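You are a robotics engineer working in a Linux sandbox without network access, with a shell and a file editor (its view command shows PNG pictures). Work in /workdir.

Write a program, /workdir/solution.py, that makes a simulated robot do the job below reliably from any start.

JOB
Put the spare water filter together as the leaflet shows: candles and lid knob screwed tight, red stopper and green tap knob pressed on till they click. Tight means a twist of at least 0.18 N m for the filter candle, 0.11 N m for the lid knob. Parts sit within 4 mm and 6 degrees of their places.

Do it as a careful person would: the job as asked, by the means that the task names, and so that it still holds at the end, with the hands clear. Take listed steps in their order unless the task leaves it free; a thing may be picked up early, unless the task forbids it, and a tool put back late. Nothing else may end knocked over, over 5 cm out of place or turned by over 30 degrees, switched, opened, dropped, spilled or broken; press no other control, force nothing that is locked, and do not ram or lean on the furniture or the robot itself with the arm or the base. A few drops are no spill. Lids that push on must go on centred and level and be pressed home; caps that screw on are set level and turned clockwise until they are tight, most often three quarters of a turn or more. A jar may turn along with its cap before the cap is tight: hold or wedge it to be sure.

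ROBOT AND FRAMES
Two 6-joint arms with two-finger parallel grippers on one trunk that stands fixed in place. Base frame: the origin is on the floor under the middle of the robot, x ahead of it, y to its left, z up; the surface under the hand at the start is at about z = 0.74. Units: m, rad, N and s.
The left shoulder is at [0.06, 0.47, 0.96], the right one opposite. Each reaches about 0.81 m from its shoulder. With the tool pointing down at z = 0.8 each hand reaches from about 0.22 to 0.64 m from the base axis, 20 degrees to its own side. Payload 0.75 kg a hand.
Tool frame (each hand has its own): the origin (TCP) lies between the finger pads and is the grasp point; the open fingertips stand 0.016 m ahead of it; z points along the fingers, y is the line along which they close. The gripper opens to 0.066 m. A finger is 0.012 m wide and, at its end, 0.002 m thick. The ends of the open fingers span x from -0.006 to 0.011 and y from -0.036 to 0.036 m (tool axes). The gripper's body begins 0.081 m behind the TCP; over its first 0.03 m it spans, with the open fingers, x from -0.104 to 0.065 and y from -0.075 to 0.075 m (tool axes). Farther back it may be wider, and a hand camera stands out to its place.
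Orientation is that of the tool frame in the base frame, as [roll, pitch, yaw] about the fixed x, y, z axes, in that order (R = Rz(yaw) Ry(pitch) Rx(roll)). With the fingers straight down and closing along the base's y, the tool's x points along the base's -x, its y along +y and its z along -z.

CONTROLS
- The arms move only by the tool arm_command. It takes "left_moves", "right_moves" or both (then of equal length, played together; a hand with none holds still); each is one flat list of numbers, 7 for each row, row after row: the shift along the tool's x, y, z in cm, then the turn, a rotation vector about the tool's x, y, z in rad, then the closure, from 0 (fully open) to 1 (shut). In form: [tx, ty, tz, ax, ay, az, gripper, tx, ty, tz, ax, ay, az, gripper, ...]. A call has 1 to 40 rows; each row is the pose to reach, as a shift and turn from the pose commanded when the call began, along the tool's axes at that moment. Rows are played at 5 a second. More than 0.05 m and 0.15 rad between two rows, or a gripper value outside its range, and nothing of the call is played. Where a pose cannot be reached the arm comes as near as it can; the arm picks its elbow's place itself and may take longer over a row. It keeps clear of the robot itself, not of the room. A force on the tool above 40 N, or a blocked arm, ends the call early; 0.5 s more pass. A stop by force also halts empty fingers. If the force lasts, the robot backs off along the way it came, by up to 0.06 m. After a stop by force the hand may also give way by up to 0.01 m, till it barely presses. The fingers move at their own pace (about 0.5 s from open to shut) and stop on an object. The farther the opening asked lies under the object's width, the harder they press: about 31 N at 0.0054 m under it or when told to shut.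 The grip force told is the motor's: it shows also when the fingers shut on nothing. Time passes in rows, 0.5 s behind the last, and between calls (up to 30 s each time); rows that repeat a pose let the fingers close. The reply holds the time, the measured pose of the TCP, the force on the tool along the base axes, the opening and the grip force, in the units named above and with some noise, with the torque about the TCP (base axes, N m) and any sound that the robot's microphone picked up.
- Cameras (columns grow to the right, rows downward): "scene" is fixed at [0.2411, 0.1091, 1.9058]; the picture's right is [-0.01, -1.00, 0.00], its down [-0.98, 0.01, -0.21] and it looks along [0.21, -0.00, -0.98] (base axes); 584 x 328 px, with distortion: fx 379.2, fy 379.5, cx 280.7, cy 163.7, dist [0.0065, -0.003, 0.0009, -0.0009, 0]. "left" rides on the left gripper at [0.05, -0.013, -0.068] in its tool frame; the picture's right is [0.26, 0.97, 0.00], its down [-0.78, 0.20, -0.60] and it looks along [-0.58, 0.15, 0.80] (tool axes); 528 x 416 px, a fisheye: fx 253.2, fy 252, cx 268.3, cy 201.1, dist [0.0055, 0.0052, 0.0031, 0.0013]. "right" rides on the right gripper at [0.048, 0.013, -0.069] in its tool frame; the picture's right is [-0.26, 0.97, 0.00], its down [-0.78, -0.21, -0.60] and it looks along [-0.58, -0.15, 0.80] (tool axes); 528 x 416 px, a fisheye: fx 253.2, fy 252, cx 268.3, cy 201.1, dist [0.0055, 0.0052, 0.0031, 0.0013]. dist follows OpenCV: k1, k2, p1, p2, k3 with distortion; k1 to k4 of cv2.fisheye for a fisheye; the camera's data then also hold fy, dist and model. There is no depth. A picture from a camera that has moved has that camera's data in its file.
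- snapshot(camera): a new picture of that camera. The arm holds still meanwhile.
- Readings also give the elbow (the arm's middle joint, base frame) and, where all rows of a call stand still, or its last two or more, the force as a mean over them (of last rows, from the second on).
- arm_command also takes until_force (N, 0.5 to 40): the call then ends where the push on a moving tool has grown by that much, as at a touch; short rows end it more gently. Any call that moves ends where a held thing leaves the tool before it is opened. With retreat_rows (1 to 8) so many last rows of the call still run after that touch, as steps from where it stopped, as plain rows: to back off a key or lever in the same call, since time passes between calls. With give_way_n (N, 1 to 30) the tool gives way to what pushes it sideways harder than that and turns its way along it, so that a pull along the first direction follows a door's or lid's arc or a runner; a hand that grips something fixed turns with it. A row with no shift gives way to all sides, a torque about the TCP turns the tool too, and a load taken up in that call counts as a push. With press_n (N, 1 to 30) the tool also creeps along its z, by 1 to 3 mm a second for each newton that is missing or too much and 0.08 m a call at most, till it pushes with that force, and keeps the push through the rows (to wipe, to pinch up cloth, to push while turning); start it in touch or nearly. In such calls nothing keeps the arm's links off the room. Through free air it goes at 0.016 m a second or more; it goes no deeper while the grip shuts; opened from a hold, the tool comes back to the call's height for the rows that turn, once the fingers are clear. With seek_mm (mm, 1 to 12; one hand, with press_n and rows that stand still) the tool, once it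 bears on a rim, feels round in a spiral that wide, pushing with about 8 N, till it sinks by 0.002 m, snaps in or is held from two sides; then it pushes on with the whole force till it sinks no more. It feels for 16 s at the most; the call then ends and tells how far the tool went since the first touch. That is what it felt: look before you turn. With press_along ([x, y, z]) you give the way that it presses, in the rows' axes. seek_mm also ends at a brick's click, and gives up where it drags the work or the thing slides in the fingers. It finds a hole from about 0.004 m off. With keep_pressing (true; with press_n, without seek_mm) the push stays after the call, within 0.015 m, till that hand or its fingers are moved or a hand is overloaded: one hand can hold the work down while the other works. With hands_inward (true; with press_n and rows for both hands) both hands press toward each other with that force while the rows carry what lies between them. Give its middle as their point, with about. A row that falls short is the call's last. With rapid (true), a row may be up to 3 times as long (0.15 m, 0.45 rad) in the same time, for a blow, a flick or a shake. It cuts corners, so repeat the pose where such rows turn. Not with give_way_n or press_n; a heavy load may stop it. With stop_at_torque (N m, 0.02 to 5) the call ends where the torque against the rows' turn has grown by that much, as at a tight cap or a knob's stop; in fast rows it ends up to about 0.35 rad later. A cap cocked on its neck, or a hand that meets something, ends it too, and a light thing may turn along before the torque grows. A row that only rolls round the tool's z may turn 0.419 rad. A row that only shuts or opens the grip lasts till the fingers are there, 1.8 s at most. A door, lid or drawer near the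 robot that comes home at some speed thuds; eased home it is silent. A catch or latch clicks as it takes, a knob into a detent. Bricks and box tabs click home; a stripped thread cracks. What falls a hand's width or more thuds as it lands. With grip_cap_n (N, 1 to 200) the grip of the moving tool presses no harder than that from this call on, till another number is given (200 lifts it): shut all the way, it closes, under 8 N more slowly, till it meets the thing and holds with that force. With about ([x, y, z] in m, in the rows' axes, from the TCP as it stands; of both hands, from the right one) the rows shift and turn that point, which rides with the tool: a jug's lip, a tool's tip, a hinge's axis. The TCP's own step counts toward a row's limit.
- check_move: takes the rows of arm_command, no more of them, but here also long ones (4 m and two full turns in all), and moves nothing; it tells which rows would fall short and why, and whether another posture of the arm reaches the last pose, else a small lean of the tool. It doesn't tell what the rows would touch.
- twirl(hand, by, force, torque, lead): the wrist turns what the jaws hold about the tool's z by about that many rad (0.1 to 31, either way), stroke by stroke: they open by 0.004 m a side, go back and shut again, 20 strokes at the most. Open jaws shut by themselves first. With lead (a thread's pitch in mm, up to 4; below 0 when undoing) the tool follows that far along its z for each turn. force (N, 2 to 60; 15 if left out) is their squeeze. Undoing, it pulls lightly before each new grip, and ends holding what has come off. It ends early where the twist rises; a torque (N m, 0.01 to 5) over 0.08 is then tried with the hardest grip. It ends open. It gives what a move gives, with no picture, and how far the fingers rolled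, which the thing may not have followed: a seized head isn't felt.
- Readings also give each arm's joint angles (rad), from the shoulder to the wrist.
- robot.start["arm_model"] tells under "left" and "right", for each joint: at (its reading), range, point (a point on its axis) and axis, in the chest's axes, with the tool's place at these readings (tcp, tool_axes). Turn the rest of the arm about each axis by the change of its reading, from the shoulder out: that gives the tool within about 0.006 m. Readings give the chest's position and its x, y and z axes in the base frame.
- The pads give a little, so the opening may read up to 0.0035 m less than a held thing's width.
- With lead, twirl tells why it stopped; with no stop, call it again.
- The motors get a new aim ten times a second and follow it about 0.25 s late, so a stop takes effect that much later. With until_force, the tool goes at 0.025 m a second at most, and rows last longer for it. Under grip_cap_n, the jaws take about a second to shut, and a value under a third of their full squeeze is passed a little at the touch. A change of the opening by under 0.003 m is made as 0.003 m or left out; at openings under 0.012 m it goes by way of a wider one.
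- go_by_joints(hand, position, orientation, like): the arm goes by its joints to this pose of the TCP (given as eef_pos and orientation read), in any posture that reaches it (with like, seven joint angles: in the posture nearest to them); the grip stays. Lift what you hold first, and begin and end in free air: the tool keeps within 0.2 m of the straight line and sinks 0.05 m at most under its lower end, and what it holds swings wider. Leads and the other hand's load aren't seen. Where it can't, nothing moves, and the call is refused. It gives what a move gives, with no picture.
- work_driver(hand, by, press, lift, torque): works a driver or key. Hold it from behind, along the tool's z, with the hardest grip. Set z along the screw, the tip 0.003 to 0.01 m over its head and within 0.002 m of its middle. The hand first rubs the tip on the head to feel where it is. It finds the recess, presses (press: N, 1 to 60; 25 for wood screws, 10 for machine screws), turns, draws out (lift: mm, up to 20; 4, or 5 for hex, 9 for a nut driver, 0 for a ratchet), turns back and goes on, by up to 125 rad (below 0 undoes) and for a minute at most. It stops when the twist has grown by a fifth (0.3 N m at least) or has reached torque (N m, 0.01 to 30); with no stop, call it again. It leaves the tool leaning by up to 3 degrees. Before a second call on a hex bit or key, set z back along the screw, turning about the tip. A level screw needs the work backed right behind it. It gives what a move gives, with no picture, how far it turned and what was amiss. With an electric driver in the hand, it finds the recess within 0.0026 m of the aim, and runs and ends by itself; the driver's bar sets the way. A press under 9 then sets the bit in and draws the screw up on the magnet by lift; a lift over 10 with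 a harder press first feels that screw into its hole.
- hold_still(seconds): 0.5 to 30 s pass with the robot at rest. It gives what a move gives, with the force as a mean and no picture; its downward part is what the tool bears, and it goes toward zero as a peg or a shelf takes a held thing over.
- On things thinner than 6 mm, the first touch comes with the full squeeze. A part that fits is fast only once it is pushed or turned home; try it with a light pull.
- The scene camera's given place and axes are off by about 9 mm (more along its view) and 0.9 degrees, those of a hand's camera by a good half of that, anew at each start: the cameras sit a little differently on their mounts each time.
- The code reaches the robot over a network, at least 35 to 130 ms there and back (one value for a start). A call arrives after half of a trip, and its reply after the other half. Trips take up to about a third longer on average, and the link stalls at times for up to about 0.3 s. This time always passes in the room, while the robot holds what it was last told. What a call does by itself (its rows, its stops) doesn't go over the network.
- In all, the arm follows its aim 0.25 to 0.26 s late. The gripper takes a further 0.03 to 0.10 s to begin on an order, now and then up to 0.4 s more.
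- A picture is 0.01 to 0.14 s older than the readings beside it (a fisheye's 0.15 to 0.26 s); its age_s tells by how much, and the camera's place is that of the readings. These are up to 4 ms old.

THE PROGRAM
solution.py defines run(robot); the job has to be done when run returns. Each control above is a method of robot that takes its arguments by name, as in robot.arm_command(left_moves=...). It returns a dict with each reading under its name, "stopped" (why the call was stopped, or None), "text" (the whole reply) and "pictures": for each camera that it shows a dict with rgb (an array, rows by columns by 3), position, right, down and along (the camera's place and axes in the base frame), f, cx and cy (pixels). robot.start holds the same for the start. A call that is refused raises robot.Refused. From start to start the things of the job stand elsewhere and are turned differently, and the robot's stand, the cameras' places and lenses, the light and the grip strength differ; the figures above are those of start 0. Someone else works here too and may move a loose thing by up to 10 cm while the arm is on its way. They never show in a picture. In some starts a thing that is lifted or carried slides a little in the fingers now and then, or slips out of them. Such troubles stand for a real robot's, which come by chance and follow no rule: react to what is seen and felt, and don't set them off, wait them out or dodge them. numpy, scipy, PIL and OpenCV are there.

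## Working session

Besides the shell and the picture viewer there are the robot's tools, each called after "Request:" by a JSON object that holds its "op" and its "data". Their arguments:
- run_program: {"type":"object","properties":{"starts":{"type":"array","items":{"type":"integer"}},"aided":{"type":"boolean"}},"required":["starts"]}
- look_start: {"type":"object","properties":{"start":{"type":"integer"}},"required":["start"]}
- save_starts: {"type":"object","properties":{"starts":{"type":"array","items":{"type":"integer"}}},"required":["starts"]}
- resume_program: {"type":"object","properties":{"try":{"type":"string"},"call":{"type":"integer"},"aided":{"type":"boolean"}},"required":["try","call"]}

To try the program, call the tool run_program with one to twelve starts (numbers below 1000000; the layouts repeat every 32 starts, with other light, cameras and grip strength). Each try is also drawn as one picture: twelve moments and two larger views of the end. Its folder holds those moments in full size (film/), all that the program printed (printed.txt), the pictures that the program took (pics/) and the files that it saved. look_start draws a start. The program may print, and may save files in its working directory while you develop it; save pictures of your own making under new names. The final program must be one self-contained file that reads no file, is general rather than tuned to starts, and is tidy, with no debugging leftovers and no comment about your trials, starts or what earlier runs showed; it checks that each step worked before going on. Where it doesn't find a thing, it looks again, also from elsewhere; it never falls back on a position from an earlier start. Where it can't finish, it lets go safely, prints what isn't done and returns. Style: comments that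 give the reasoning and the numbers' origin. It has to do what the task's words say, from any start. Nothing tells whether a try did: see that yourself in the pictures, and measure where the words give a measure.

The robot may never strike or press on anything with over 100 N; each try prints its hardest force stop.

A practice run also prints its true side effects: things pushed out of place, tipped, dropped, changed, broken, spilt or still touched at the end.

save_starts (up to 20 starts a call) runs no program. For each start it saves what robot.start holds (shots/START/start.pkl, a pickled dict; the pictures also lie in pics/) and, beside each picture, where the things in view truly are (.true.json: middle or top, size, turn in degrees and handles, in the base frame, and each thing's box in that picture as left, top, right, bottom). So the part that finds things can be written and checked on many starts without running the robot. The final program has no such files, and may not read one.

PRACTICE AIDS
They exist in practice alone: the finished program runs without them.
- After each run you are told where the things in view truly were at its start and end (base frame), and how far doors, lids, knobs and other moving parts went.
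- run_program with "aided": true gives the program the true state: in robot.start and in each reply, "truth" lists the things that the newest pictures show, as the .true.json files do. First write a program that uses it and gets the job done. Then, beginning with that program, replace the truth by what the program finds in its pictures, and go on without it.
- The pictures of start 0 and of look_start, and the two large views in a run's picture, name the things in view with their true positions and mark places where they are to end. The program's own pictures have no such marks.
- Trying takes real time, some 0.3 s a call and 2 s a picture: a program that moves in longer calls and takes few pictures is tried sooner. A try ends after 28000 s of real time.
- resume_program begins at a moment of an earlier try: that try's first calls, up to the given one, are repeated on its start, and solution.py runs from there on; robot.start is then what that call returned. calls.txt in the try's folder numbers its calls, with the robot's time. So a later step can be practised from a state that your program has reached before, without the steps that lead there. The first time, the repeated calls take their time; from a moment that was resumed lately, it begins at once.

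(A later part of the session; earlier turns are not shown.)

```bash
cd /workdir; cat src/e_*.py
```

```text
# ----------------------------------------------------------------------------
# Planning: grasps, resting places, routes and the building site
# ----------------------------------------------------------------------------

# The gripper's body in the tool frame (rail, motor, camera, wrist), and the middle line of the forearm.
BODY = np.vstack([Block((-28, -75, -105), (28, 75, -78)).skin(12 * MM),
                  Block((-118, -25, -135), (-28, 25, -92)).skin(15 * MM),
                  Block((44, -36, -97), (66, 36, -68)).skin(12 * MM), cylinder(40, -220, -135).skin(18 * MM)])
BODY_CORNERS = BODY[ConvexHull(BODY).vertices]
FOREARM_LINE, FOREARM_RADIUS = np.linspace(0.1, FOREARM, 6)[:, None] * UP, 0.04
# The plate on which the arms stand ends here, toward the table and upward.
PLATE_FRONT, PLATE_TOP = 0.18, 0.84
FAR = 0.07  # beyond this a gap is simply wide
TIP_ROOM = 1.5 * MM  # kept between the fingertips and the table
PARK = np.array([-0.1, -0.55, 1.9, 0, 1.75, 0])
TURNS = spin("z", np.arange(0, 360, 15) * DEG)
LEANS = np.r_[0, np.outer([5, 10, 20, 30, 35, 40, 45, 50, 60, 75, 90], [1, -1]).ravel()] * DEG
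STACK = Kind("filter", [cylinder(81, 0, 245)])  # the room that the finished filter takes
HOP = 3.0  # the cost of setting a thing down and taking it anew, in units of Arm.strain


class Hold:
    """How a kind of thing is held, in mm: the point `pad` (tool x, z) goes to this radius and height on the thing,
    which is `width` thick there, and the fingers open by `play` more. The hand may lean about the line of closing;
    when seating, by `lean` degrees at most. That line is level, or slants by `slant` degrees at most. The hand comes
    from the thing's top end, or from its foot if `end` is 180."""

    def __init__(self, radius, height, width, pad, lean=0, play=22, slant=8, end=0):
        self.width, self.lean, self.slant = width * MM, lean * DEG, slant * DEG
        self.opening = min(self.width + play * MM, FULL_OPENING)
        self.release = min(self.width + 10 * MM, FULL_OPENING)
        sides = shift(y=np.unique([-radius, radius]) * MM, z=height * MM) @ spin("x", end * DEG)
        points = (TURNS[:, None] @ sides).reshape(-1, 4, 4)
        # Tool poses in the thing's frame, by lean and by direction.
        self.grasps = points @ (spin("y", np.pi - LEANS) @ shift(-pad[0] * MM, 0, -pad[1] * MM))[:, None]


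# Parts that are screwed lie on the tool's axis (pad x = 0) and are held without lean, so that the wrist can turn them;
# the candle by the fingertips, so that the fingers turn clear of the chamber's rim. A seal stays round if held by its wall.
HOLDS = {CROCK: Hold(75, 108, 6, (3, 2), 45), TAP_KNOB: Hold(0, 11, 23, (3, 6), 20),
         CARTRIDGE: Hold(0, 62, 44, (3, 3), 20), COLLAR: Hold(73.5, 14, 14.5, (3, 7), 30),
         CHAMBER: Hold(74, 84, 4, (3, 2), 30), STOPPER: Hold(0, 32, 14, (3, 8), 20), SEAL: Hold(14, 8, 9, (4.3, 12), 20, 14),
         CANDLE: Hold(0, 66, 34.5, (0, 9)), LID: Hold(0, 27, 22.5, (3, 8), 30), LID_KNOB: Hold(0, 11, 31, (0, 6))}
# Shallow holds with little play, which only serve to bring a thing out of a tight or far spot.
PINCHES = {TAP_KNOB: [Hold(0, 14, 23, (4, 12), play=12)], LID_KNOB: [Hold(0, 15, 31, (4, 12), play=12)],
           CARTRIDGE: [Hold(0, 66, 44, (4, 10), play=12)], SEAL: [Hold(0, 6, 33, (4, 11), play=15)],
           STOPPER: [Hold(0, height, 14, (4, 11), play=10, slant=31, end=end) for height in (18, 27, 36) for end in (0, 180)],
           CANDLE: [Hold(0, height, 35, (4, 10), play=12, slant=46, end=end) for height in (14, 40, 66) for end in (0, 180)]}


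def hand_points(opening):
    return np.vstack([finger_corners(opening, 3).reshape(-1, 3), BODY])


def lean_of(T):
    return np.arccos(np.clip(-T[..., 2, 2], -1, 1))


def off_table(T, opening):
    """Tool poses, raised as far as it takes to keep the fingertips off the table."""
    lowest = apply(T, finger_corners(opening, 1)[:, :3].reshape(-1, 3))[..., 2].min(-1)
    return shift(z=np.maximum(TABLE + TIP_ROOM - lowest, 0)) @ T


def gaps(points, things):
    """How far each point is from the things and from the robot's plate."""
    flat = points.reshape(-1, 3)
    gap = np.minimum(np.maximum(flat[:, 0] - PLATE_FRONT, flat[:, 2] - PLATE_TOP), FAR)
    for thing in things:
        offset = flat - thing.middle
        near = np.flatnonzero(np.einsum("ni,ni->n", offset, offset) < (thing.kind.reach + FAR) ** 2)
        if len(near):
            gap[near] = np.minimum(gap[near], thing.distance(flat[near]))
    return gap.reshape(points.shape[:-1])


def arm_gaps(arm, q, riding, things):
    """For each posture the gaps of the points that ride with the tool, and of the forearm; then the lowest height."""
    chain = arm.chain(q + arm.offsets)
    points, forearm = apply(arm.base @ chain[-1], riding), apply(arm.base @ chain[2], FOREARM_LINE)
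    to_trunk = np.maximum(norm((points - arm.shoulder)[..., :2]) - 0.1, points[..., 2] - arm.shoulder[2] - 0.05)
    return (np.c_[np.minimum(gaps(points, things), to_trunk), gaps(forearm, things) - FOREARM_RADIUS],
            points[..., 2].min(1) - TABLE)


def reach_cost(arm, T, hold):
    """How good tool poses are for an arm. It must also reach 3 cm higher, keep its body off the table and not lean so
    far that the camera looks over the work; and it had best point straight down."""
    cost = np.full(T.shape[:-2], np.inf)
    ok = (abs(T[..., 2, 1]) < np.sin(hold.slant)) & (T[..., 2, 0] > -0.75)
    ok[ok] = apply(T[ok], BODY_CORNERS)[..., 2].min(-1) > TABLE + 0.008
    T = T[ok]
    cost[ok] = (np.maximum(arm.strain(arm.ik(T)), arm.strain(arm.ik(shift(z=0.03) @ T)))
                + (lean_of(T) / (30 * DEG)) ** 2)
    return cost


def pose_cost(arm, T, hold, opening, things):
    """reach_cost, plus a cost for all that comes within 1 cm of the hand, there or on the last 3 cm down. The
    gripper's body is known less exactly than the fingers, so it counts as 5 mm larger."""
    cost = reach_cost(arm, T, hold)
    for height in (0, 0.03):
        ok = np.isfinite(cost)
        if ok.any():
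            gap, _ = arm_gaps(arm, arm.ik(shift(z=height) @ T[ok]), hand_points(opening), things)
            gap[:, -len(BODY) - len(FOREARM_LINE):] -= 5 * MM
            cost[ok] += np.where(gap.min(1) > 0.5 * MM, 0.15 * (np.clip(1 - gap / 0.01, 0, 1) ** 3).sum(1), np.inf)
    return cost


def footprint(points):
    """The cells under the hull of these points."""
    cells = np.round((points[:, :2] - CELLS[0, 0, :2]) / CELL)[:, ::-1].astype(np.int32)
    return cv2.fillConvexPoly(np.zeros(CELLS.shape[:2], np.uint8), cv2.convexHull(cells), 1)


def room_beside(taken):
    return CELL * cv2.distanceTransform((taken == 0).astype(np.uint8), cv2.DIST_L2, 5)


def cell_of(place):
    index = np.round((place[..., :2] - CELLS[0, 0, :2]) / CELL).astype(int)
    return tuple(np.moveaxis(np.clip(index, 0, np.array(CELLS.shape[:2]) - 1), -1, 0))


class Seat:
    """Where a thing belongs: a pose in its carrier's frame (or the base frame). If keyed, its turn matters too."""

    def __init__(self, carrier, offset, keyed=False):
        self.carrier, self.offset, self.keyed = carrier, offset, keyed

    @property
    def T(self):
        return self.offset if self.carrier is None else self.carrier.T @ self.offset


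class Move:
    """One pick and place: the cheapest of these grasps of a hold, and the seat or resting place that it leads to."""

    def __init__(self, thing, arm, hold, costs, target):
        self.thing, self.arm, self.hold, self.target, self.cost = thing, arm, hold, target, costs.min()
        self.grasp = hold.grasps[np.unravel_index(costs.argmin(), costs.shape)]

    @property
    def tool(self):
        return off_table(self.thing.T @ self.grasp, self.hold.opening)


def cheapest(moves):
    return min((move for move in moves if np.isfinite(move.cost)), key=lambda move: move.cost, default=None)


class Planner:
    def __init__(self, arms):
        self.arms, self.world, self.table = arms, [], None

    def standing(self, *without):
        return [thing for thing in self.world if thing.arm is None and thing not in without]

    def things(self, kind):
        return [thing for thing in self.world if thing.kind is kind]

    def costs_at(self, arm, thing, hold, T, opening, without=None):
        """pose_cost of each grasp on the thing, were it to lie at T. The table must not keep the pads off the thing."""
        tools = off_table(T @ hold.grasps, opening)
        raised = (tools - T @ hold.grasps)[..., 2, 3]
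        cost = pose_cost(arm, tools, hold, opening, self.standing(thing, without) + [Thing(thing.kind, T)])
        return np.where(raised < 4.5 * MM, cost + (raised / (4 * MM)) ** 2, np.inf)

    def resting_places(self, thing):
        """Seats where a thing can be set down: free spots on the table, and the holder's free holes if it has a stud.
        Spots where it has rested before are left out, so that no plan goes round in a circle."""
        kind, others = thing.kind, self.standing(thing)
        rest = shift(*-apply(kind.rests[0], kind.middle)[:2]) @ kind.rests[0]
        upright = rest[2, 2] > 0.9
        taken = sum(footprint(apply(other.T, other.kind.skin)) for other in others)
        room = np.minimum(room_beside(taken), self.table + (0.01 if upright else -0.01)) - (kind.radius if upright else kind.reach)
        for spot in thing.rested:
            room[norm((CELLS - spot)[..., :2]) < 0.03] = 0
        step = 5 if upright else 9
        cells = CELLS[::step, ::step][((room > 0.03) & (CELLS[..., 0] < 0.62))[::step, ::step]]
        seats = [Seat(None, shift(*cell) @ turn @ rest) for cell in cells for turn in TURNS[::24 if upright else 3]]
        for holder in [] if upright else self.things(HOLDER):
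            holes = [Seat(holder, hole @ shift(z=-kind.stud)) for hole in HOLDER_HOLES]
            seats += [hole for hole in holes if gaps(hole.T[:3, 3] + np.array([[0, 0, 0.03]]),
                                                     self.standing(thing, holder)).min() > 0.025]
        return seats

    def next_move(self, thing, seat=None, takers=(), keep_clear=None):
        """The first move on the cheapest way of a thing to its seat.

        One grasp does not always serve: a thing may have to change hands, or be stood up, so it may rest on the way.
        Without a seat, it is to end where one of the takers can take it and the map keep_clear allows it."""
        hold = HOLDS[thing.kind]
        pick = {arm: self.costs_at(arm, thing, hold, thing.T, hold.opening) for arm in self.arms}
        finish = {arm: np.full(hold.grasps.shape[:2], np.inf) for arm in self.arms}
        if seat:
            fit = abs(LEANS) <= hold.lean + 1e-6
            for arm in self.arms:
                finish[arm][fit] = self.costs_at(arm, thing, hold, seat.T, hold.release)[fit]
            if not np.isfinite(list(finish.values())).any():
                return self.make_room(thing, seat.T, [hold])
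        moves = [Move(thing, arm, hold, pick[arm] + (finish[arm] if seat and seat.keyed else finish[arm].min(1)[:, None]), seat)
                 for arm in self.arms]
        if min(move.cost for move in moves) > HOP + 1:
            moves += self.detours(thing, pick, finish, takers, keep_clear)
        return (cheapest(moves) or self.way_out(thing, norm(CELLS - thing.middle) - 0.06)
                or self.make_room(thing, thing.T, [hold] + PINCHES.get(thing.kind, [])))

    def detours(self, thing, pick, finish, takers, keep_clear):
        """Moves for next_move that lead by way of a resting place. A thing is round, so all that a grasp carries from
        one place to the next is its lean, and the cost from each place on comes out of a few rounds of minima."""
        hold, places = HOLDS[thing.kind], self.resting_places(thing)
        if not places or not np.isfinite(list(pick.values())).any():
            return []
        poses = np.array([place.T for place in places])
        tools = poses[:, None, None] @ hold.grasps[:, ::1 if poses[0, 2, 2] < 0.9 else 3]
        detour = norm(poses[:, :2, 3] - thing.middle[:2])[:, None]
        cost = {arm: reach_cost(arm, tools, hold).min(2) + detour for arm in self.arms}
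        stay = np.full(len(places), np.inf)
        if takers:
            allowed = keep_clear[cell_of(apply(poses, thing.kind.middle))] > thing.kind.reach + 0.015
            stay[allowed] = np.min([cost[arm][allowed].min(1) for arm in takers], 0)
        checked = np.zeros(len(places), bool)
        while True:
            onward = stay
            for _ in range(3):
                carried = {arm: np.minimum(finish[arm].min(1), HOP + (cost[arm] + onward[:, None]).min(0)) for arm in cost}
                onward = np.min([stay] + [(cost[arm] + carried[arm]).min(1) for arm in cost], 0)
            totals = [HOP + (pick[arm].min(1) + cost[arm]).min(1) + onward for arm in cost]
            side, k = np.unravel_index(np.argmin(totals), np.shape(totals))
            if checked[k] or not np.isfinite(totals[side][k]):
                arm = self.arms[side]
                return [Move(thing, arm, hold, HOP + pick[arm] + cost[arm][k][:, None] + onward[k], places[k])]
            # So far that place was judged by reach alone; now its neighbours count too.
            checked[k] = True
            for arm in cost:
                cost[arm][k] = self.costs_at(arm, thing, hold, poses[k], hold.opening).min(1) + detour[k]
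            if np.isfinite(stay[k]):
                stay[k] = min(cost[arm][k].min() for arm in takers)

    def way_out(self, thing, keep_clear):
        """A move, by any hold, to an open place where the thing is easy to take and the map keep_clear allows it."""
        proper = HOLDS[thing.kind]
        places = [place for place in self.resting_places(thing)
                  if not place.carrier and keep_clear[cell_of(apply(place.T, thing.kind.middle))] > thing.kind.reach + 0.015]
        if not places:
            return None
        poses = np.array([place.T for place in places])
        tools = poses[:, None, None] @ proper.grasps[np.isin(abs(LEANS), (0, 90 * DEG)), ::3]
        crowding = np.maximum(1 - gaps(poses[:, :3, 3] + 0.02 * UP, self.standing(thing)) / FAR, 0)
        moves = []
        for arm in self.arms:
            ease = reach_cost(arm, tools, proper).min((1, 2)) + 3 * norm(poses[:, :3, 3] - thing.middle) + crowding
            for hold in [proper] + PINCHES.get(thing.kind, []):
                pick = self.costs_at(arm, thing, hold, thing.T, hold.opening) + (hold is not proper)
                if np.isfinite(pick).any():
                    rough = ease + (pick.min(1) + reach_cost(arm, poses[:, None, None] @ hold.grasps[:, ::3], hold).min(2)).min(1)
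                    for k in np.argsort(rough)[:8]:
                        put = self.costs_at(arm, thing, hold, poses[k], hold.opening).min(1)
                        moves.append(Move(thing, arm, hold, pick + put[:, None] + ease[k], places[k]))
        return cheapest(moves)

    def make_room(self, thing, T, holds):
        """A move that takes away what keeps the hands from a thing at T; if no single thing does, the nearest one."""
        spot = apply(T, thing.kind.middle)
        loose = [other for other in self.standing(thing) if other.kind in HOLDS and other.kind is not CROCK and not other.fitted]
        loose.sort(key=lambda other: norm(other.middle - spot) - other.kind.reach)
        for other in loose[:4]:
            best = cheapest(Move(Thing(thing.kind, T), arm, hold, self.costs_at(arm, thing, hold, T, hold.opening, other), None)
                            for arm in self.arms for hold in holds)
            move = best and self.way_out(other, room_beside(footprint(apply(best.tool, hand_points(best.hold.opening)))))
            if move:
                return move
        move = loose and norm(loose[0].middle - spot) < 0.15 and self.way_out(loose[0], norm(CELLS - spot) - 0.08)
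        if not move:
            raise Trouble(f"no way was found to take the {thing.name} where it has to go")
        return move

    def seating_turn(self, arm, seat):
        """The seat, turned about its axis as suits the arm and its present hold best, or None if no turn does."""
        thing = arm.held
        turns = np.eye(4)[None] if seat.keyed else spin("z", np.arange(0, 360, 5) * DEG)
        tools = seat.T @ turns @ inv(thing.T)
        cost = pose_cost(arm, tools, thing.hold, thing.hold.release, self.standing())
        if not np.isfinite(cost.min()):
            return None
        if thing.kind in (CANDLE, LID_KNOB) and seat.carrier and seat.carrier.fitted:
            cost += 0.3 * arm.sign * np.nan_to_num(arm.ik(tools)[:, 5])  # room for a long first stroke of screwing
        return Seat(seat.carrier, seat.offset @ turns[cost.argmin()], seat.keyed)

    def column(self, arm, T):
        """Postures from T upward in steps of 2.5 cm; where reach runs out, the hand leans away from the shoulder."""
        outward = np.arctan2(*(T[:2, 3] - arm.shoulder[:2])[::-1])
        leans = shift(*T[:3, 3]) @ spin("z", outward) @ spin("y", -np.arange(0, 50, 2.5) * DEG) @ spin("z", -outward)
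        q = arm.ik(shift(z=np.arange(0, 0.23, 0.025))[:, None] @ leans @ shift(*-T[:3, 3]) @ T)
        strain = arm.strain(q) + 0.1 * np.arange(len(leans))
        postures = [q[0, 0]]
        for level, costs in zip(q[1:], strain[1:]):
            if not np.isfinite(costs.min()) or abs(level[costs.argmin()] - postures[-1]).max() > 0.6:
                break
            postures.append(level[costs.argmin()])
        return np.array(postures)

    def route(self, arm, goal):
        """A way to the tool pose goal as three lines of postures: up, across and down."""
        things, riding = self.standing(), hand_points(arm.width)
        if arm.held:
            skin = arm.held.kind.skin
            riding = np.vstack([riding, apply(arm.held.T, skin[::len(skin) // 400 + 1])])

        def across(a, b):
            """The cost of a straight line of postures. It keeps 2 cm from things, as the arm trails and sags by about
            1 cm, and if long stays 11 cm over the table, above all that somebody may have moved unseen."""
            length = norm(np.diff(apply(arm.fk(np.linspace(a, b, 9)), BODY[::40]), axis=0)).max(1).sum()
            gap, height = arm_gaps(arm, np.linspace(a, b, int(length / 0.012) + 2), riding, things)
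            need = min(0.02, 0.002 + length / 4)
            if min(gap.min(), height.min()) < need / 3:
                return np.inf
            return length + 50 * max(need - gap.min(), 0) + 10 * max(min(0.11, length / 2) - height.min(), 0)

        ends = []
        for T in (arm.tool, goal):
            postures = self.column(arm, T)
            gap = arm_gaps(arm, postures, riding, things)[0].min(1)
            blocked = np.flatnonzero(gap < min(gap[0], 2 * MM) - 1.5 * MM)
            ends.append(postures[:blocked[0]] if len(blocked) else postures)
        up, down = ends
        best = (np.inf, 0, 0, [])
        for i, j in sorted(np.ndindex(len(up), len(down)), key=sum):
            if 0.025 * (i + j) + norm(arm.fk(up[i])[:3, 3] - arm.fk(down[j])[:3, 3]) < best[0] - 0.05:
                best = min(best, (0.025 * (i + j) + across(up[i], down[j]), i, j, []))
        if best[0] > 1.2:
            # No good straight line: try by way of a posture that is drawn in and high.
            for share, (shoulder, elbow, pitch) in ((s, p) for s in (0.5, 0, 1) for p in ((-0.5, 1.6, 1.6), (-0.7, 1.4, 1.7))):
                via = up[-1] + share * (down[-1] - up[-1])
                via[1:5] = shoulder, elbow, 0, pitch
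                cost = 0.025 * (len(up) + len(down)) + across(up[-1], via) + across(via, down[-1])
                if cost < best[0]:
                    best = (cost, len(up) - 1, len(down) - 1, [via])
        cost, i, j, via = best
        if not np.isfinite(cost):
            raise Trouble(f"the {arm.side} arm has no free way")
        return up[1:i + 1], np.array(via + [down[j]]), down[:j][::-1]

    def viewpoint(self, place, distance=0.13, arms=None, unlike=()):
        """An arm and a tool pose from which a place shows ahead of the fingers, from another side than `unlike` views."""
        leans = np.concatenate([np.eye(4)[None]] + [TURNS[::2] @ spin("y", a * DEG) for a in (15, 30, 45)])
        axes = (leans[:, None] @ spin("y", np.pi) @ TURNS[::2]).reshape(-1, 4, 4)
        tools = np.concatenate([shift(*place) @ axes @ shift(-0.02, 0, -distance - more) for more in (0, 0.06)])
        options = []
        for arm in arms or self.arms:
            q, eyes = arm.ik(tools), (tools @ arm.mount)[:, :3, 3]
            cost = (arm.strain(q) + (angle_between(eyes - place, UP) / (30 * DEG)) ** 2 + 8 * norm(eyes - place)
                    + 0.1 * abs(q - arm.q).sum(1) + 0.5 * (abs(arm.q - PARK).max() < 0.1))
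            for view in unlike:
                cost += 4 * np.exp(-(angle_between(eyes - place, view.camera[:3, 3] - place) / (20 * DEG)) ** 2)
            for k in np.argsort(np.nan_to_num(cost, nan=np.inf))[:40]:
                if np.isfinite(cost[k]):
                    gap, height = arm_gaps(arm, q[k][None], hand_points(FULL_OPENING), self.standing())
                    hidden = any(solid.hides(apply(inv(thing.T), place[None]), apply(inv(thing.T), eyes[k]))[0]
                                 for thing in self.standing() if thing.distance(place[None])[0] > 2 * MM
                                 for solid in thing.kind.solids)
                    if min(gap.min(), height[0] - 0.02) > 0.02:
                        options.append((cost[k] + 5 * hidden, arm, tools[k]))
        if not options:
            return None
        return min(options, key=lambda option: option[0])[1:]

    def in_the_way(self, crock, site):
        """The things that must move before the crock is drawn to the site, each with the arms that are to take it
        later and a map of where it may go: those on the crock's way, and those the finished filter would put out of reach."""
        room, stack = self.swept(crock, site), [Thing(STACK, shift(*site))]
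        found = []
        for thing in self.standing(crock):
            if thing.kind in HOLDS:
                hold = HOLDS[thing.kind]
                # The lid knob needs the right arm, which alone can point down over the site.
                takers = self.arms if thing.kind in (TAP_KNOB, CARTRIDGE, COLLAR, LID) else self.arms[1:]
                tools = off_table(thing.T @ hold.grasps, hold.opening)
                early = thing.kind in (TAP_KNOB, CARTRIDGE, COLLAR, CHAMBER)
                now = min(pose_cost(arm, tools, hold, hold.opening, []).min() for arm in self.arms)
                later = min(pose_cost(arm, tools, hold, hold.opening, [] if early else stack).min() for arm in takers)
                if room[footprint(apply(thing.T, thing.kind.skin)) > 0].min(initial=1) < 0.012 or later > now + 2:
                    aside = np.minimum(room, norm(CELLS - site) - 0.17)
                    found.append((thing, takers, aside * ((CELLS[..., 1] < site[1]) | (len(takers) > 1))))
        return sorted(found, key=lambda entry: entry[0].kind is not LID_KNOB)[::-1]

    def swept(self, crock, site):
        """For each cell, its distance from the ground over which the crock and its tap slide to the site."""
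        taken = 0
        for solids in (crock.kind.solids[:1], TAP):
            skin = apply(crock.T, np.vstack([solid.skin(20 * MM) for solid in solids]))
            taken = taken | footprint(np.vstack([skin, skin + site - crock.T[:3, 3] * [1, 1, 0] - TABLE * UP]))
        return room_beside(taken)

    def choose_site(self, crock):
        """Where to build. A hand that points down reaches 0.55 m at the height of the lid knob, and the sockets lie 3 cm
        off the middle, so the site should be within 0.49 m of the right shoulder, and then as near the left as can be."""
        peg = apply(crock.T, PEG[:3, 3]) - crock.T[:3, 3]
        right, left = (norm((CELLS - SHOULDER[side])[..., :2]) for side in ("right", "left"))
        cost = (np.maximum(right - 0.47, 0) / 0.025) ** 2 + (np.maximum(left - 0.57, 0) / 0.05) ** 2
        cost[(self.table < CROCK.radius + 5 * MM) | (CELLS[..., 0] < PLATE_FRONT + max(0.11, 0.045 - peg[0]))] = np.inf
        prints = {thing: footprint(apply(thing.T, thing.kind.skin)) > 0 for thing in self.standing(crock)}
        options = []
        for k in np.argsort(cost[::2, ::2], None)[:150]:
            site, total = CELLS[::2, ::2].reshape(-1, 3)[k], cost[::2, ::2].flat[k]
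            room = self.swept(crock, site)
            for thing, cells in prints.items():
                gap = room[cells].min(initial=1)
                if thing.kind in HOLDS:
                    total += (gap < 0.012) * (3 if thing.kind.reach > 0.07 else 1)
                else:
                    total += np.inf if gap < 0.008 else max(0.035 - gap, 0) / 0.01
            options.append((total, k))
        total, k = min(options)
        if not np.isfinite(total):
            raise Trouble("there is no room to build within the arms' reach")
        return CELLS[::2, ::2].reshape(-1, 3)[k]

    def drag_leg(self, crock, site):
        """An arm, its grasp and the shift that brings the crock farthest toward the site. The grasp is on the leading
        side of the rim, so that the crock trails straight behind it."""
        way, hold = (site - crock.T[:3, 3]) * [1, 1, 0], HOLDS[CROCK]
        leading = hold.grasps[abs(LEANS) <= hold.lean + 1e-6]
        leading = leading[(abs(leading[..., 1, 1]) > 0.999) & (leading[..., 1, 3] > 0)]  # those on the +y side
        headings = np.arctan2(way[1], way[0]) - np.pi / 2 + np.array([0, 8, -8]) * DEG
        tools = (shift(*crock.T[:3, 3]) @ spin("z", headings)[:, None] @ leading).reshape(-1, 4, 4)
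        shares, options = np.linspace(0, 1, 11), []
        for arm in self.arms:
            cost = np.array([pose_cost(arm, shift(*way * share) @ tools, hold, hold.opening, self.standing(crock))
                             for share in shares])
            cost += np.repeat([0, 0.5, 0.5], len(leading))
            worst = np.maximum.accumulate(cost) + 40 * norm(way) * (1 - shares[:, None]) + HOP * (shares[:, None] < 1)
            step, k = np.unravel_index(worst[1:].argmin(), worst[1:].shape)
            options.append((worst[step + 1, k], arm, tools[k], way * shares[step + 1]))
        cost, arm, tool, leg = min(options, key=lambda option: option[0])
        if not np.isfinite(cost):
            raise Trouble("no arm can draw the crock nearer")
        return arm, tool, leg
```

```bash
cd /workdir; cat src/f_*.py src/g_*.py; cat exp/dev.py exp/devjob.py; cat ed.py lg.sh pall.sh
```

```text
# ----------------------------------------------------------------------------
# Looking, taking and setting down
# ----------------------------------------------------------------------------

# Tool places (x, y, z), yaws and leans from which the right hand's camera sees its half of the table from all sides; the
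# left hand takes the mirror image. They differ in every joint, which is what shows the joints' offsets.
SURVEY = [(0.24, -0.50, 0.99, -0.2, 0.0), (0.46, -0.56, 0.96, 1.5, 0.0), (0.50, -0.38, 0.98, -0.5, -0.1),
          (0.42, -0.30, 0.96, 0.9, 0.45), (0.30, -0.28, 1.08, 0.5, -0.25), (0.20, -0.22, 0.98, 0.0, 0.1),
          (0.27, -0.06, 0.98, 1.0, 0.0), (0.43, -0.10, 0.98, -1.2, -0.1), (0.44, -0.13, 0.97, 2.5, -0.2)]
SEEN = 0.22  # the least score of match() that shows a thing to be there
# Freedoms for adjust(): a thing that was seen before, and one in the hand, which the pads centre and square up.
NEARBY = np.array([2 * MM, 2 * MM, 1.5 * MM, 0.01, 0.01, 0.05])
JUST_SEEN = np.array([0.7 * MM, 0.7 * MM, 0.7 * MM, 0.003, 0.003, 0.003])
IN_HAND = np.array([1.5 * MM, 0.7 * MM, 1 * MM, 0.007, 0.01, 0.01])
# Where a hole is felt for, from where it is seen. The holes leave about 1 mm of play all round.
PECKS = np.vstack([np.zeros(3), 1.6 * MM * circle(6), 3 * MM * circle(10)])


class Mishap(Exception):
    """Something went otherwise than planned; the step is begun anew."""


class Hands(Planner):
    def __init__(self, robot):
        self.link = Link(robot)
        super().__init__([Arm(self.link, side) for side in ("left", "right")])

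    # Moving

    def travel(self, arm, T):
        """Take the tool to T, with the other arm out of the way."""
        for other in self.arms:
            if other is not arm:
                self.park(other)
        self.go(arm, T)
        arm.settle(T, 2 * MM)

    def park(self, arm):
        if abs(arm.q - PARK).max() > 0.1:
            self.go(arm, arm.fk(PARK))

    def go(self, arm, T):
        for line, speed in zip(self.route(arm, T), (0.025, 0.04, 0.02)):
            stopped = len(line) and arm.follow(arm.lead(line), speed)
            if stopped:
                raise Mishap(f"the {arm.side} arm was stopped: {stopped}")

    def lower(self, arm, T, near=5 * MM, force=6):
        """Go down to T, or till something bears with that force. Returns how far above T the tool stays.

        Friction sets the robot's own gentle stops off in free air, so from `near` on the arm goes in steps of 1.3 mm,
        each of which adds 8 N at most."""
        def height():
            return arm.tool[2, 3] - T[2, 3]

        if height() > near + 2 * MM and arm.glide(shift(z=near) @ T, until_force=15):
            return height()
        free = arm.load
        for aim in np.arange(min(near, height()) - 1.3 * MM, -9 * MM, -1.3 * MM):
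            before = height()
            if before < 0.6 * MM or arm.nudge(arm.lead(arm.ik(shift(z=aim) @ T)[None])[0]):
                break
            if arm.load - free > force and before - height() < 0.6 * MM:
                break
        return height()

    def above(self, arm, T, height):
        """T raised by that height, or by as much of it as the arm reaches."""
        raised = shift(z=np.linspace(height, 0, 6)) @ T
        return raised[np.argmax(np.isfinite(arm.strain(arm.ik(raised))))]

    # Looking

    def look(self, arm):
        arm.play(arm.aim[None])  # the picture is older than the readings, so the arm has to be at rest before it
        return View(arm, self.link.call("snapshot", camera=arm.side)["pictures"][arm.side])

    def survey(self):
        views = []
        for arm in self.arms:
            arm.follow([PARK])
        for arm in self.arms:
            for x, y, z, yaw, lean in SURVEY:
                arm.follow([arm.ik(shift(x, y * arm.sign, z) @ spin("z", yaw * arm.sign) @ spin("y", np.pi - lean))])
                views.append(self.look(arm))
            arm.follow([arm.ik(shift(0.35, -0.3 * arm.sign, 1.05) @ spin("y", np.pi)), PARK])
        self.world, self.missing, self.table = first_sight(views, self.arms)
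        self.calibration_views = views

    def sighted(self, thing, views, freedom=NEARBY, span=10 * MM, least=SEEN):
        """Refit a thing near where it is believed to be. If it does not show there, the belief is left as it was."""
        before, best = thing.T, (-1, thing.T)
        for reach in (0, span)[:1 + (span > 0)]:
            thing.T = before
            match(views, thing, self.world, reach, span / 4 + MM)
            adjust(views, {thing: freedom}, self.world, (16, 10, 5, 3, 2)[thing.arm is None:])
            score = match(views, thing, self.world)
            if score > best[0] + 0.1:
                best = (score, thing.T)
        thing.score = best[0]
        thing.T = best[1] if thing.score > least else before
        if thing.fitted:
            self.move_along(thing, before)
        return thing.score > least

    def move_along(self, thing, before):
        """What is fitted together moves as one."""
        for other in self.world:
            if other.fitted and other is not thing:
                other.T = thing.T @ inv(before) @ other.T

    def views_of(self, place, count, distance=0.13, arms=None):
        views = []
        for _ in range(count):
            choice = self.viewpoint(place, distance, arms, views)
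            if choice:
                self.travel(*choice)
                choice[0].grip(FULL_OPENING)
                views.append(self.look(choice[0]))
        return views

    def find_again(self, thing):
        """Look for a thing that is not where it was believed to be: near there first, then over the whole table."""
        last = thing.middle * [1, 1, 0] + TABLE * UP
        self.world.remove(thing)
        views = self.views_of(last + 0.01 * UP, 3, 0.17)
        found = list(self.world)
        if share_out(views, [thing.kind], found, (self.table > 5 * MM) & (norm(CELLS - last) < 0.2)):
            self.world.append(thing)
            raise Trouble(f"the {thing.name} is not to be found")
        thing.T, thing.marks = found[-1].T, thing.kind.marks
        self.world.append(thing)

    # Taking and setting down

    def take(self, arm, thing, tool):
        hold, grasp = HOLDS[thing.kind], inv(thing.T) @ tool
        self.travel(arm, self.above(arm, tool, 0.05))
        arm.grip(hold.opening)
        if not self.sighted(thing, [self.look(arm)]):
            self.find_again(thing)
            raise Mishap(f"the {thing.name} had been moved")
        tool = off_table(thing.T @ grasp, hold.opening)
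        arm.settle(shift(z=0.02) @ tool)
        if self.lower(arm, tool) > 3 * MM:
            raise Mishap(f"the hand met something on its way to the {thing.name}")
        arm.trim(np.zeros(3), tool[:3, 3], 1.2 * MM)
        arm.grip(0)
        if not -6 * MM < arm.width - hold.width < 4 * MM:
            arm.grip(hold.opening)
            raise Mishap(f"the fingers did not close on the {thing.name}")
        # What hangs to one side of the pads may pivot between them; what hangs straight below them keeps its tilt.
        thing.freedom = IN_HAND * ([1, 1, 1, 3, 5, 3] if thing.T[2, 2] < 0.9 or thing.kind.reach > 0.07 else 1)
        thing.T, thing.arm, arm.held, arm.grip_width = inv(arm.tool) @ thing.T, arm, thing, arm.width
        # The pads bring the place that they hold to the middle between them.
        thing.T = shift(y=-apply(thing.T, grasp[:3, 3])[1]) @ thing.T

    def check_hold(self, arm):
        if arm.width < arm.grip_width - 2 * MM:
            raise Mishap(f"the {arm.held.name} slipped out of the fingers")

    def let_go(self, arm, T):
        """Leave the held thing, now at T. The fingers open as far as leaves them the most room, and rise off it."""
        thing = arm.held
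        arm.relax()
        thing.T, thing.arm, arm.held = arm.tool @ thing.T, None, None
        self.back_off(arm)
        thing.T = T

    def back_off(self, arm):
        way = self.column(arm, arm.tool)[:2]
        openings = np.minimum(arm.width + np.arange(8, 25, 2) * MM, FULL_OPENING)
        room = [gaps(apply(arm.fk(way), finger_corners(opening, 3).reshape(-1, 3)), self.standing()).min()
                for opening in openings]
        arm.grip(openings[np.argmax(room)])
        arm.glide(arm.fk(way[-1]), 0.008)

    def hover(self, arm, seat, depth):
        """Carry the held thing to a place over a seat that takes it `depth` deep, with a look at both from clear above
        the carrier and another from close by. Returns the seat as turned to suit the hand."""
        thing, carrier = arm.held, seat.carrier
        seat = self.seating_turn(arm, seat)
        if seat is None:
            raise Mishap(f"the {thing.name} lies awkwardly in the hand")
        heights = [depth + 0.015]
        if carrier and carrier.kind.height - seat.offset[2, 3] > 0.03:
            heights.insert(0, carrier.kind.height - seat.offset[2, 3] + 0.015)
        for height in heights:
            self.travel(arm, self.above(arm, seat.T @ inv(thing.T), height))
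            view = self.look(arm)
            self.check_hold(arm)
            self.sighted(thing, [view], thing.freedom, span=0, least=0.05)
            if carrier and not self.sighted(carrier, [view], JUST_SEEN, span=0, least=0.12) and carrier.in_sight > 50:
                raise Mishap(f"the {carrier.name} is not where it was")
        return seat

    def feel_in(self, arm, seat, depth, proud=0.0):
        """Lower the held thing into a seat that takes it `depth` deep, but for the last `proud` of that. Where it lands
        on the rim, it is lifted and tried a little to the side; dragging it over the rim would turn it in the fingers."""
        thing = arm.held
        for offset in PECKS:
            goal = shift(*offset) @ seat.T
            T = goal @ inv(thing.T)
            arm.settle(shift(z=depth + 4 * MM) @ T)
            arm.trim(thing.T[:3, 3], goal[:3, 3])
            height = self.lower(arm, shift(z=-4 * MM) @ T, depth + 8 * MM) - 4 * MM
            self.check_hold(arm)
            if height < -3.3 * MM:
                raise Mishap(f"nothing is under the {thing.name}")
            if height < (depth + proud) / 2:
                return
            arm.relax()
            arm.glide(shift(z=6 * MM) @ arm.tool)
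        raise Mishap(f"the {thing.name} does not go in")

    def press(self, arm, most):
        """Press the held thing straight down, 2 N harder each time, till it snaps in. Returns whether it did."""
        start, lead, heard = arm.tool, arm.aim - arm.q, len(self.link.sounds)
        for force in np.arange(2, 1.5 * most, 2):
            sunk = start[2, 3] - arm.tool[2, 3]
            if "snap" in self.link.sounds[heard:] or arm.load > most or sunk > 5 * MM:
                break
            arm.nudge(arm.ik(shift(z=-sunk) @ start) + lead + arm.spring(force))
        return "snap" in self.link.sounds[heard:]

    def set_down(self, arm, place):
        thing = arm.held
        depth = thing.kind.stud if place.carrier else 0
        place = self.hover(arm, place, depth)
        if place.carrier:
            self.feel_in(arm, place, depth)
        else:
            self.lower(arm, shift(z=-3 * MM) @ place.T @ inv(thing.T), 8 * MM, 4)
        self.let_go(arm, place.T)


# ----------------------------------------------------------------------------
# The job
# ----------------------------------------------------------------------------

class Job(Hands):
    def one(self, kind):
        return self.things(kind)[0]

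    def move(self, thing, seat=None, **goal):
        """Make the next move of a thing. Returns the arm if that now holds it ready for its seat."""
        arm, tool, target = self.next_move(thing, seat, **goal)
        if target.carrier:
            self.sighted(target.carrier, self.views_of(target.T[:3, 3] + 0.012 * UP, 2, 0.13, [arm]))
        self.take(arm, thing, tool)
        if target is seat:
            return arm
        self.set_down(arm, target)
        return None

    def clear_the_way(self):
        crock = self.one(CROCK)
        self.site = self.choose_site(crock)
        for _ in range(14):
            hindrances = self.in_the_way(crock, self.site)
            if not hindrances:
                return
            thing, takers, allowed = hindrances[0]
            self.move(thing, takers=takers, keep_clear=allowed)

    def draw_crock(self):
        crock = self.one(CROCK)
        for _ in range(4):
            if norm((crock.T[:3, 3] - self.site)[:2]) < 0.012:
                return
            arm, tool, leg = self.drag_leg(crock, self.site)
            self.take(arm, crock, tool)
            start, sag = arm.tool, arm.sag
            for share in np.r_[np.linspace(0, 1, int(norm(leg) / 0.04) + 2)[1:], 1]:
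                arm.glide(shift(*leg * share) @ start, 0.01)
            arm.sag = sag
            self.let_go(arm, upright(arm.tool @ crock.T))
            views = self.views_of(crock.middle + 0.06 * UP, 2)
            self.sighted(crock, views, ON_TABLE, 0.03)
            find_turn(views, crock, self.world)
            self.sighted(crock, views, ON_TABLE, 0)


def upright(T):
    return shift(*T[:2, 3], TABLE) @ spin("z", np.arctan2(T[1, 0], T[0, 0]))


# ---- development helpers
import pickle
np.set_printoptions(precision=4, suppress=True, linewidth=170)
CAL = {8: {'right': ([0.3, 0, 0.3, -1.5, 2.1, -0.1], [8.5, 0.8, 1.5, -2.2, -0.2, 1.5]), 'left': ([0.9, -0.1, 0.2, -3.2, -1.3, 1.9], [-1.9, -1.8, 0.6, 1.2, 3.7, -3.6])}}
def set_cal(arm, s):
    o, b = CAL[s][arm.side]; arm.offsets = np.radians(o); arm.base = shift(*arm.shoulder) @ twist(np.array(b) * MM) @ shift(*-arm.shoulder)
def down(p, yaw=0., tilt=0.): return shift(*p) @ spin('z', yaw) @ spin('y', np.pi - tilt)
def tr(link, name): return [t for t in link.reply['truth'] if t['name'] == name]
def brief(link, name): return [(t['centre'], t['yaw'], t['tilt']) for t in tr(link, name)]
def extra(reply):
    return ' | '.join(l for l in reply['text'].split('\n') if not re.match(r'(left_|right_|chest|time|truth|right joints|left joints)', l))[:400]
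NAMES = {'water filter leaflet': 'LEAFLET', 'filter crock': 'CROCK', 'upper chamber': 'CHAMBER', 'filter lid': 'LID', 'filter collar': 'COLLAR', 'mineral cartridge': 'CARTRIDGE', 'candle seal': 'SEAL', 'tap knob': 'TAP_KNOB', 'lid knob': 'LID_KNOB', 'blanking stopper': 'STOPPER', 'filter candle': 'CANDLE', 'candle holder': 'HOLDER'}
def truth_of(kind, truth): return [t for t in truth if t['name'] in NAMES and globals()[NAMES[t['name']]] is kind]
def miss(thing, truth, T=None):
    T = thing.T if T is None else T; m = apply(T, thing.kind.middle if thing.kind is not CROCK else [0, -0.026, 0.06]); ts = truth_of(thing.kind, truth)
    if not ts: return f'{thing.name}: no truth'
    t = min(ts, key=lambda t: norm(m - t['centre'])); s = f"{thing.name} {' '.join('%.1f' % v for v in (m - t['centre']) / MM)}"
    if thing.kind in (CROCK, CHAMBER, HOLDER, LEAFLET): s += f" yaw {wrap(np.arctan2(T[1,0], T[0,0]) - t['yaw'] * DEG) / DEG:.1f}"
    if t['tilt'] or T[2, 2] < 0.9995: s += f" tilt {np.arccos(np.clip(T[2,2],-1,1)) / DEG:.0f}/{t['tilt']}"
    return s
def draw(view, world, S=2, reach=3):
    im = cv2.resize(view.lens['rgb'], None, fx=S, fy=S, interpolation=cv2.INTER_CUBIC)
    for st in [view.outline(t, world) for t in world if t.arm in (None, view.arm)] + [view.finger_outline()]:
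        for colour, P, N in st:
            off, _, sight, found = view.edges(colour, P, N, reach)
            for p, s, f in zip(view.project(P), sight, found & (abs(off) < 2)):
                if s: cv2.circle(im, tuple(np.round((p * S + (S - 1) / 2) * 8).astype(int)), 7, (0, 255, 0) if f else (255, 0, 255), -1, cv2.LINE_AA, 3)
    return im[::-1, ::-1]
def sheet(ims, cols, out='/workdir/v/a.png', f=1):
    while len(ims) % cols: ims = ims + [ims[0] * 0]
    W = np.vstack([np.hstack(ims[i:i + cols]) for i in range(0, len(ims), cols)])
    if f != 1: W = cv2.resize(W, None, fx=f, fy=f, interpolation=cv2.INTER_AREA)
    cv2.imwrite(out, W[..., ::-1])
def load_survey(run):
    start, log = pickle.load(open(f'/workdir/runs/{run}/log.pkl', 'rb'))
    class Rb: pass
    rb = Rb(); rb.start = start; link = Link(rb); arms = {h: Arm(link, h) for h in ('left', 'right')}
    return arms, [View(arms[h], p) for h, p, r in log], log[-1][2]['truth']
def load_old(run, arms=None):
    L = pickle.load(open(f'/workdir/runs/{run}/log.pkl', 'rb'))
    class Rb: pass
    rb = Rb(); rb.start = L[0][1]; link = Link(rb); arms = arms or {h: Arm(link, h) for h in ('left', 'right')}; views = []; r = rb.start
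    for e in L:
        if e[0] != 'snap': r = e[-1]
        elif e[1] in arms and r[e[1] + '_grip_width'] > 0.064:
            v = View(arms[e[1]], e[2]['pictures'][e[1]])
            if v.q[4] < 1.95: views.append(v)
    return arms, views, r['truth']
def rectify(view, T, half, res=0.25, gamma=1., tick=10, lines=()):
    a = np.arange(-half[0], half[0], res) + res / 2; b = -(np.arange(-half[1], half[1], res) + res / 2)
    P = np.stack(np.meshgrid(a, b, [0]), -1)[:, :, 0] * MM
    im = (255 * (sample(view.lens['rgb'], view.project(apply(inv(view.camera) @ T, P))) / 255.) ** gamma).astype(np.uint8).copy()
    px = lambda x, y: (int(round((x + half[0]) / res)), int(round((half[1] - y) / res)))
    for x in range(-int(half[0]) // tick * tick, int(half[0]) + 1, tick):
        for y in range(-int(half[1]) // tick * tick, int(half[1]) + 1, tick): cv2.circle(im, px(x, y), 3 if x == y == 0 else 1, (255, 255, 0), -1)
    for l in lines: cv2.polylines(im, [np.array([px(*p) for p in l])], False, (0, 255, 0), 1)
    return im
def from_truth(t):
    k = globals()[NAMES[t['name']]]; T = shift(t['centre'][0], t['centre'][1], t['foot_top_z'][0]) @ spin('z', t['yaw'] * DEG)
    return Thing(k, T @ shift(y=0.026) if k is CROCK else T)


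# ---- dev wrapper: logging and checkpoints
import os, time, traceback
KINDS = {k.name: k for k in (CROCK, CHAMBER, LID, COLLAR, CARTRIDGE, SEAL, TAP_KNOB, LID_KNOB, STOPPER, CANDLE, HOLDER, LEAFLET)}
LOG = open('log.txt', 'w'); CALLS = [0]; VIEWS = []
def log(*a): print(f'[{CALLS[0]}]', *a, file=LOG, flush=True)
_call = Link.call
def call(self, control, **k):
    r = _call(self, control, **k); CALLS[0] += 1
    if r.get('stopped') or 'heard' in r['text'] or control in ('twirl',) or 'seek_mm' in k: log('   >>', control, {a: b for a, b in k.items() if 'moves' not in a}, re.sub('; the commanded pose.*|the force on the tool changed by as much as was asked', '', extra(r)))
    return r
Link.call = call
def state_of(job):
    return dict(arms=[{k: v for k, v in a.__dict__.items() if k not in ('link', 'held')} for a in job.arms], calls=CALLS[0],
                things=[(t.name, {k: v for k, v in t.__dict__.items() if k not in ('kind', 'arm', 'marks')}, t.arm and t.arm.side, len(t.marks) > len(t.kind.marks)) for t in job.world],
                rest={k: v for k, v in job.__dict__.items() if k in ('table', 'site')})
def restore(job, s):
    for a, d in zip(job.arms, s['arms']): a.__dict__.update(d); a.held = None
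    job.world = []; job.__dict__.update(s['rest']); job.missing = []
    for n, d, side, keyed in s['things']:
        t = Thing(KINDS[n], d['T']); t.__dict__.update(d); job.world.append(t)
        if keyed: t.marks = t.kind.marks + t.kind.keys
        if side: t.arm = [a for a in job.arms if a.side == side][0]; t.arm.held = t
def checkpoint(job, name):
    pickle.dump(state_of(job), open(f'ck_{name}.pkl', 'wb')); log('CHECKPOINT', name, f't={job.link.reply["time"]:.0f}')
def resume(job, path):
    s = pickle.load(open('/workdir/runs/' + path, 'rb')); restore(job, s); CALLS[0] = s['calls']
def where(job, thing):
    T = thing.T if thing.arm is None else thing.arm.tool @ thing.T
    return miss(thing, job.link.reply['truth'], T) if 'truth' in job.link.reply else thing.name
_look = Hands.look
def look(self, arm):
    v = _look(self, arm); VIEWS.append(v)
    pickle.dump((arm.side, v.lens, arm.width, state_of(self), self.link.reply.get('truth')), open(f'view_{CALLS[0]:04d}.pkl', 'wb')); v.n = CALLS[0]
    return v
Hands.look = look
_sighted = Hands.sighted
def sighted(self, thing, views, *a, **k):
    before = thing.T; r = _sighted(self, thing, views, *a, **k); d = inv(before) @ thing.T
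    log(f'  saw {"held " if thing.arm else ""}{where(self, thing)} score {thing.score:.2f} moved {norm(thing.middle - apply(before, thing.kind.middle)) / MM:.1f}/{norm(untwist(d)[3:]) / DEG:.1f}')
    if views: cv2.imwrite(f'v_{views[-1].n:04d}.jpg', draw(views[-1], self.world, 1.5)[..., ::-1])
    return r
Hands.sighted = sighted
def traced(name, show=lambda self, r, *a, **k: ''):
    f = getattr(Job, name)
    def g(self, *a, **k):
        t = time.time(); r = f(self, *a, **k); log(f' {name} {show(self, r, *a, **k)} ({time.time() - t:.0f}s)'); return r
    setattr(Job, name, g)
traced('next_move', lambda s, r, t, *a, **k: f'{t.name} {r[0].side} lean {lean_of(r[1]) / DEG:.0f} -> {r[2].carrier and r[2].carrier.name} {r[2].T[:3, 3].round(3)}')
traced('take', lambda s, r, arm, t, tool: f'{t.name} width {arm.width / MM:.1f} tool miss {((arm.tool[:3, 3] - tool[:3, 3]) / MM).round(1)}')
traced('lower', lambda s, r, arm, *a, **k: f'{r / MM:.1f} F {arm.reading("wrist_force")}')
traced('set_down', lambda s, r, arm, p: '')
traced('drag_leg', lambda s, r, *a: f'{r[0].side} {r[2]}')
def rel(job, thing, carrier):
    """true place of thing's middle in the carrier's true frame, mm"""
    tt = job.link.reply['truth']; T = thing.T if thing.arm is None else thing.arm.tool @ thing.T; m = apply(T, thing.kind.middle)
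    a = truth_of(thing.kind, tt); c = truth_of(carrier.kind, tt)
    if not a or not c: return 'no truth'
    a = min(a, key=lambda t: norm(m - t['centre'])); C = from_truth(c[0]).T
    return f"{thing.name} in {carrier.name}: {(apply(inv(C), a['centre']) / MM).round(1)} foot {a['foot_top_z']} tilt {a['tilt']} yaw {a['yaw']}/{c[0]['yaw']}"
_lower = Job.lower
def lower(self, arm, *a, **k):
    r = _lower(self, arm, *a, **k)
    if arm.held and 'truth' in self.link.reply: log('      held', where(self, arm.held), '|', rel(self, arm.held, min([t for t in self.world if t.kind in (HOLDER, CROCK)], key=lambda t: norm(t.middle - arm.tool[:3, 3]))))
    return r
Job.lower = lower
def begin(robot):
    """A job, resumed from the checkpoint of /workdir/exp/resume.txt (lines: run/ck) whose time fits, else fresh."""
    job = Job(robot)
    if robot.start['time'] > 1:
        S = [(p, pickle.load(open('/workdir/runs/' + p, 'rb'))) for p in open('/workdir/exp/resume.txt').read().split()]
        p = min(S, key=lambda e: sum(abs(d['aim'] - a.q).sum() for d, a in zip(e[1]['arms'], job.arms)))[0]
        resume(job, p); log('resumed', p); job.stage = p.split('ck_')[1][:-4]
    else: job.stage = ''
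    return job
def sub(path, old, new):
    s=open(path).read(); assert s.count(old)==1, (path, old[:50], s.count(old)); open(path,'w').write(s.replace(old,new))
def between(path, a, b, new):
    s=open(path).read(); i=s.index(a); j=s.index(b,i+1) if b else len(s); open(path,'w').write(s[:i]+new+s[j:])
A,B,C,D,P,H,J=['/workdir/src/'+n+'.py' for n in ('a_geometry','b_arm','c_parts','d_vision','e_plan','f_hands','g_job')]
#!/bin/bash
# lg.sh RUN [tail lines]
for d in /workdir/runs/$1*; do echo "== $(basename $d)"; grep -v '^  *\^\|^    \|File "/.*in g$' $d/log.txt | tail -n ${2:-40} | cut -c1-${3:-220}; done
#!/bin/bash
cd /workdir; export OMP_NUM_THREADS=1 OPENBLAS_NUM_THREADS=1; (python3 exp/p1.py $(seq 0 2 31) > v/o1.txt &  python3 exp/p1.py $(seq 1 2 31) > v/o2.txt; wait); sort -n v/o1.txt v/o2.txt | sed 's/([0-9.,-]*)/T/g; s/site([^)]*)//; s/0>0//g' > v/o.txt
```

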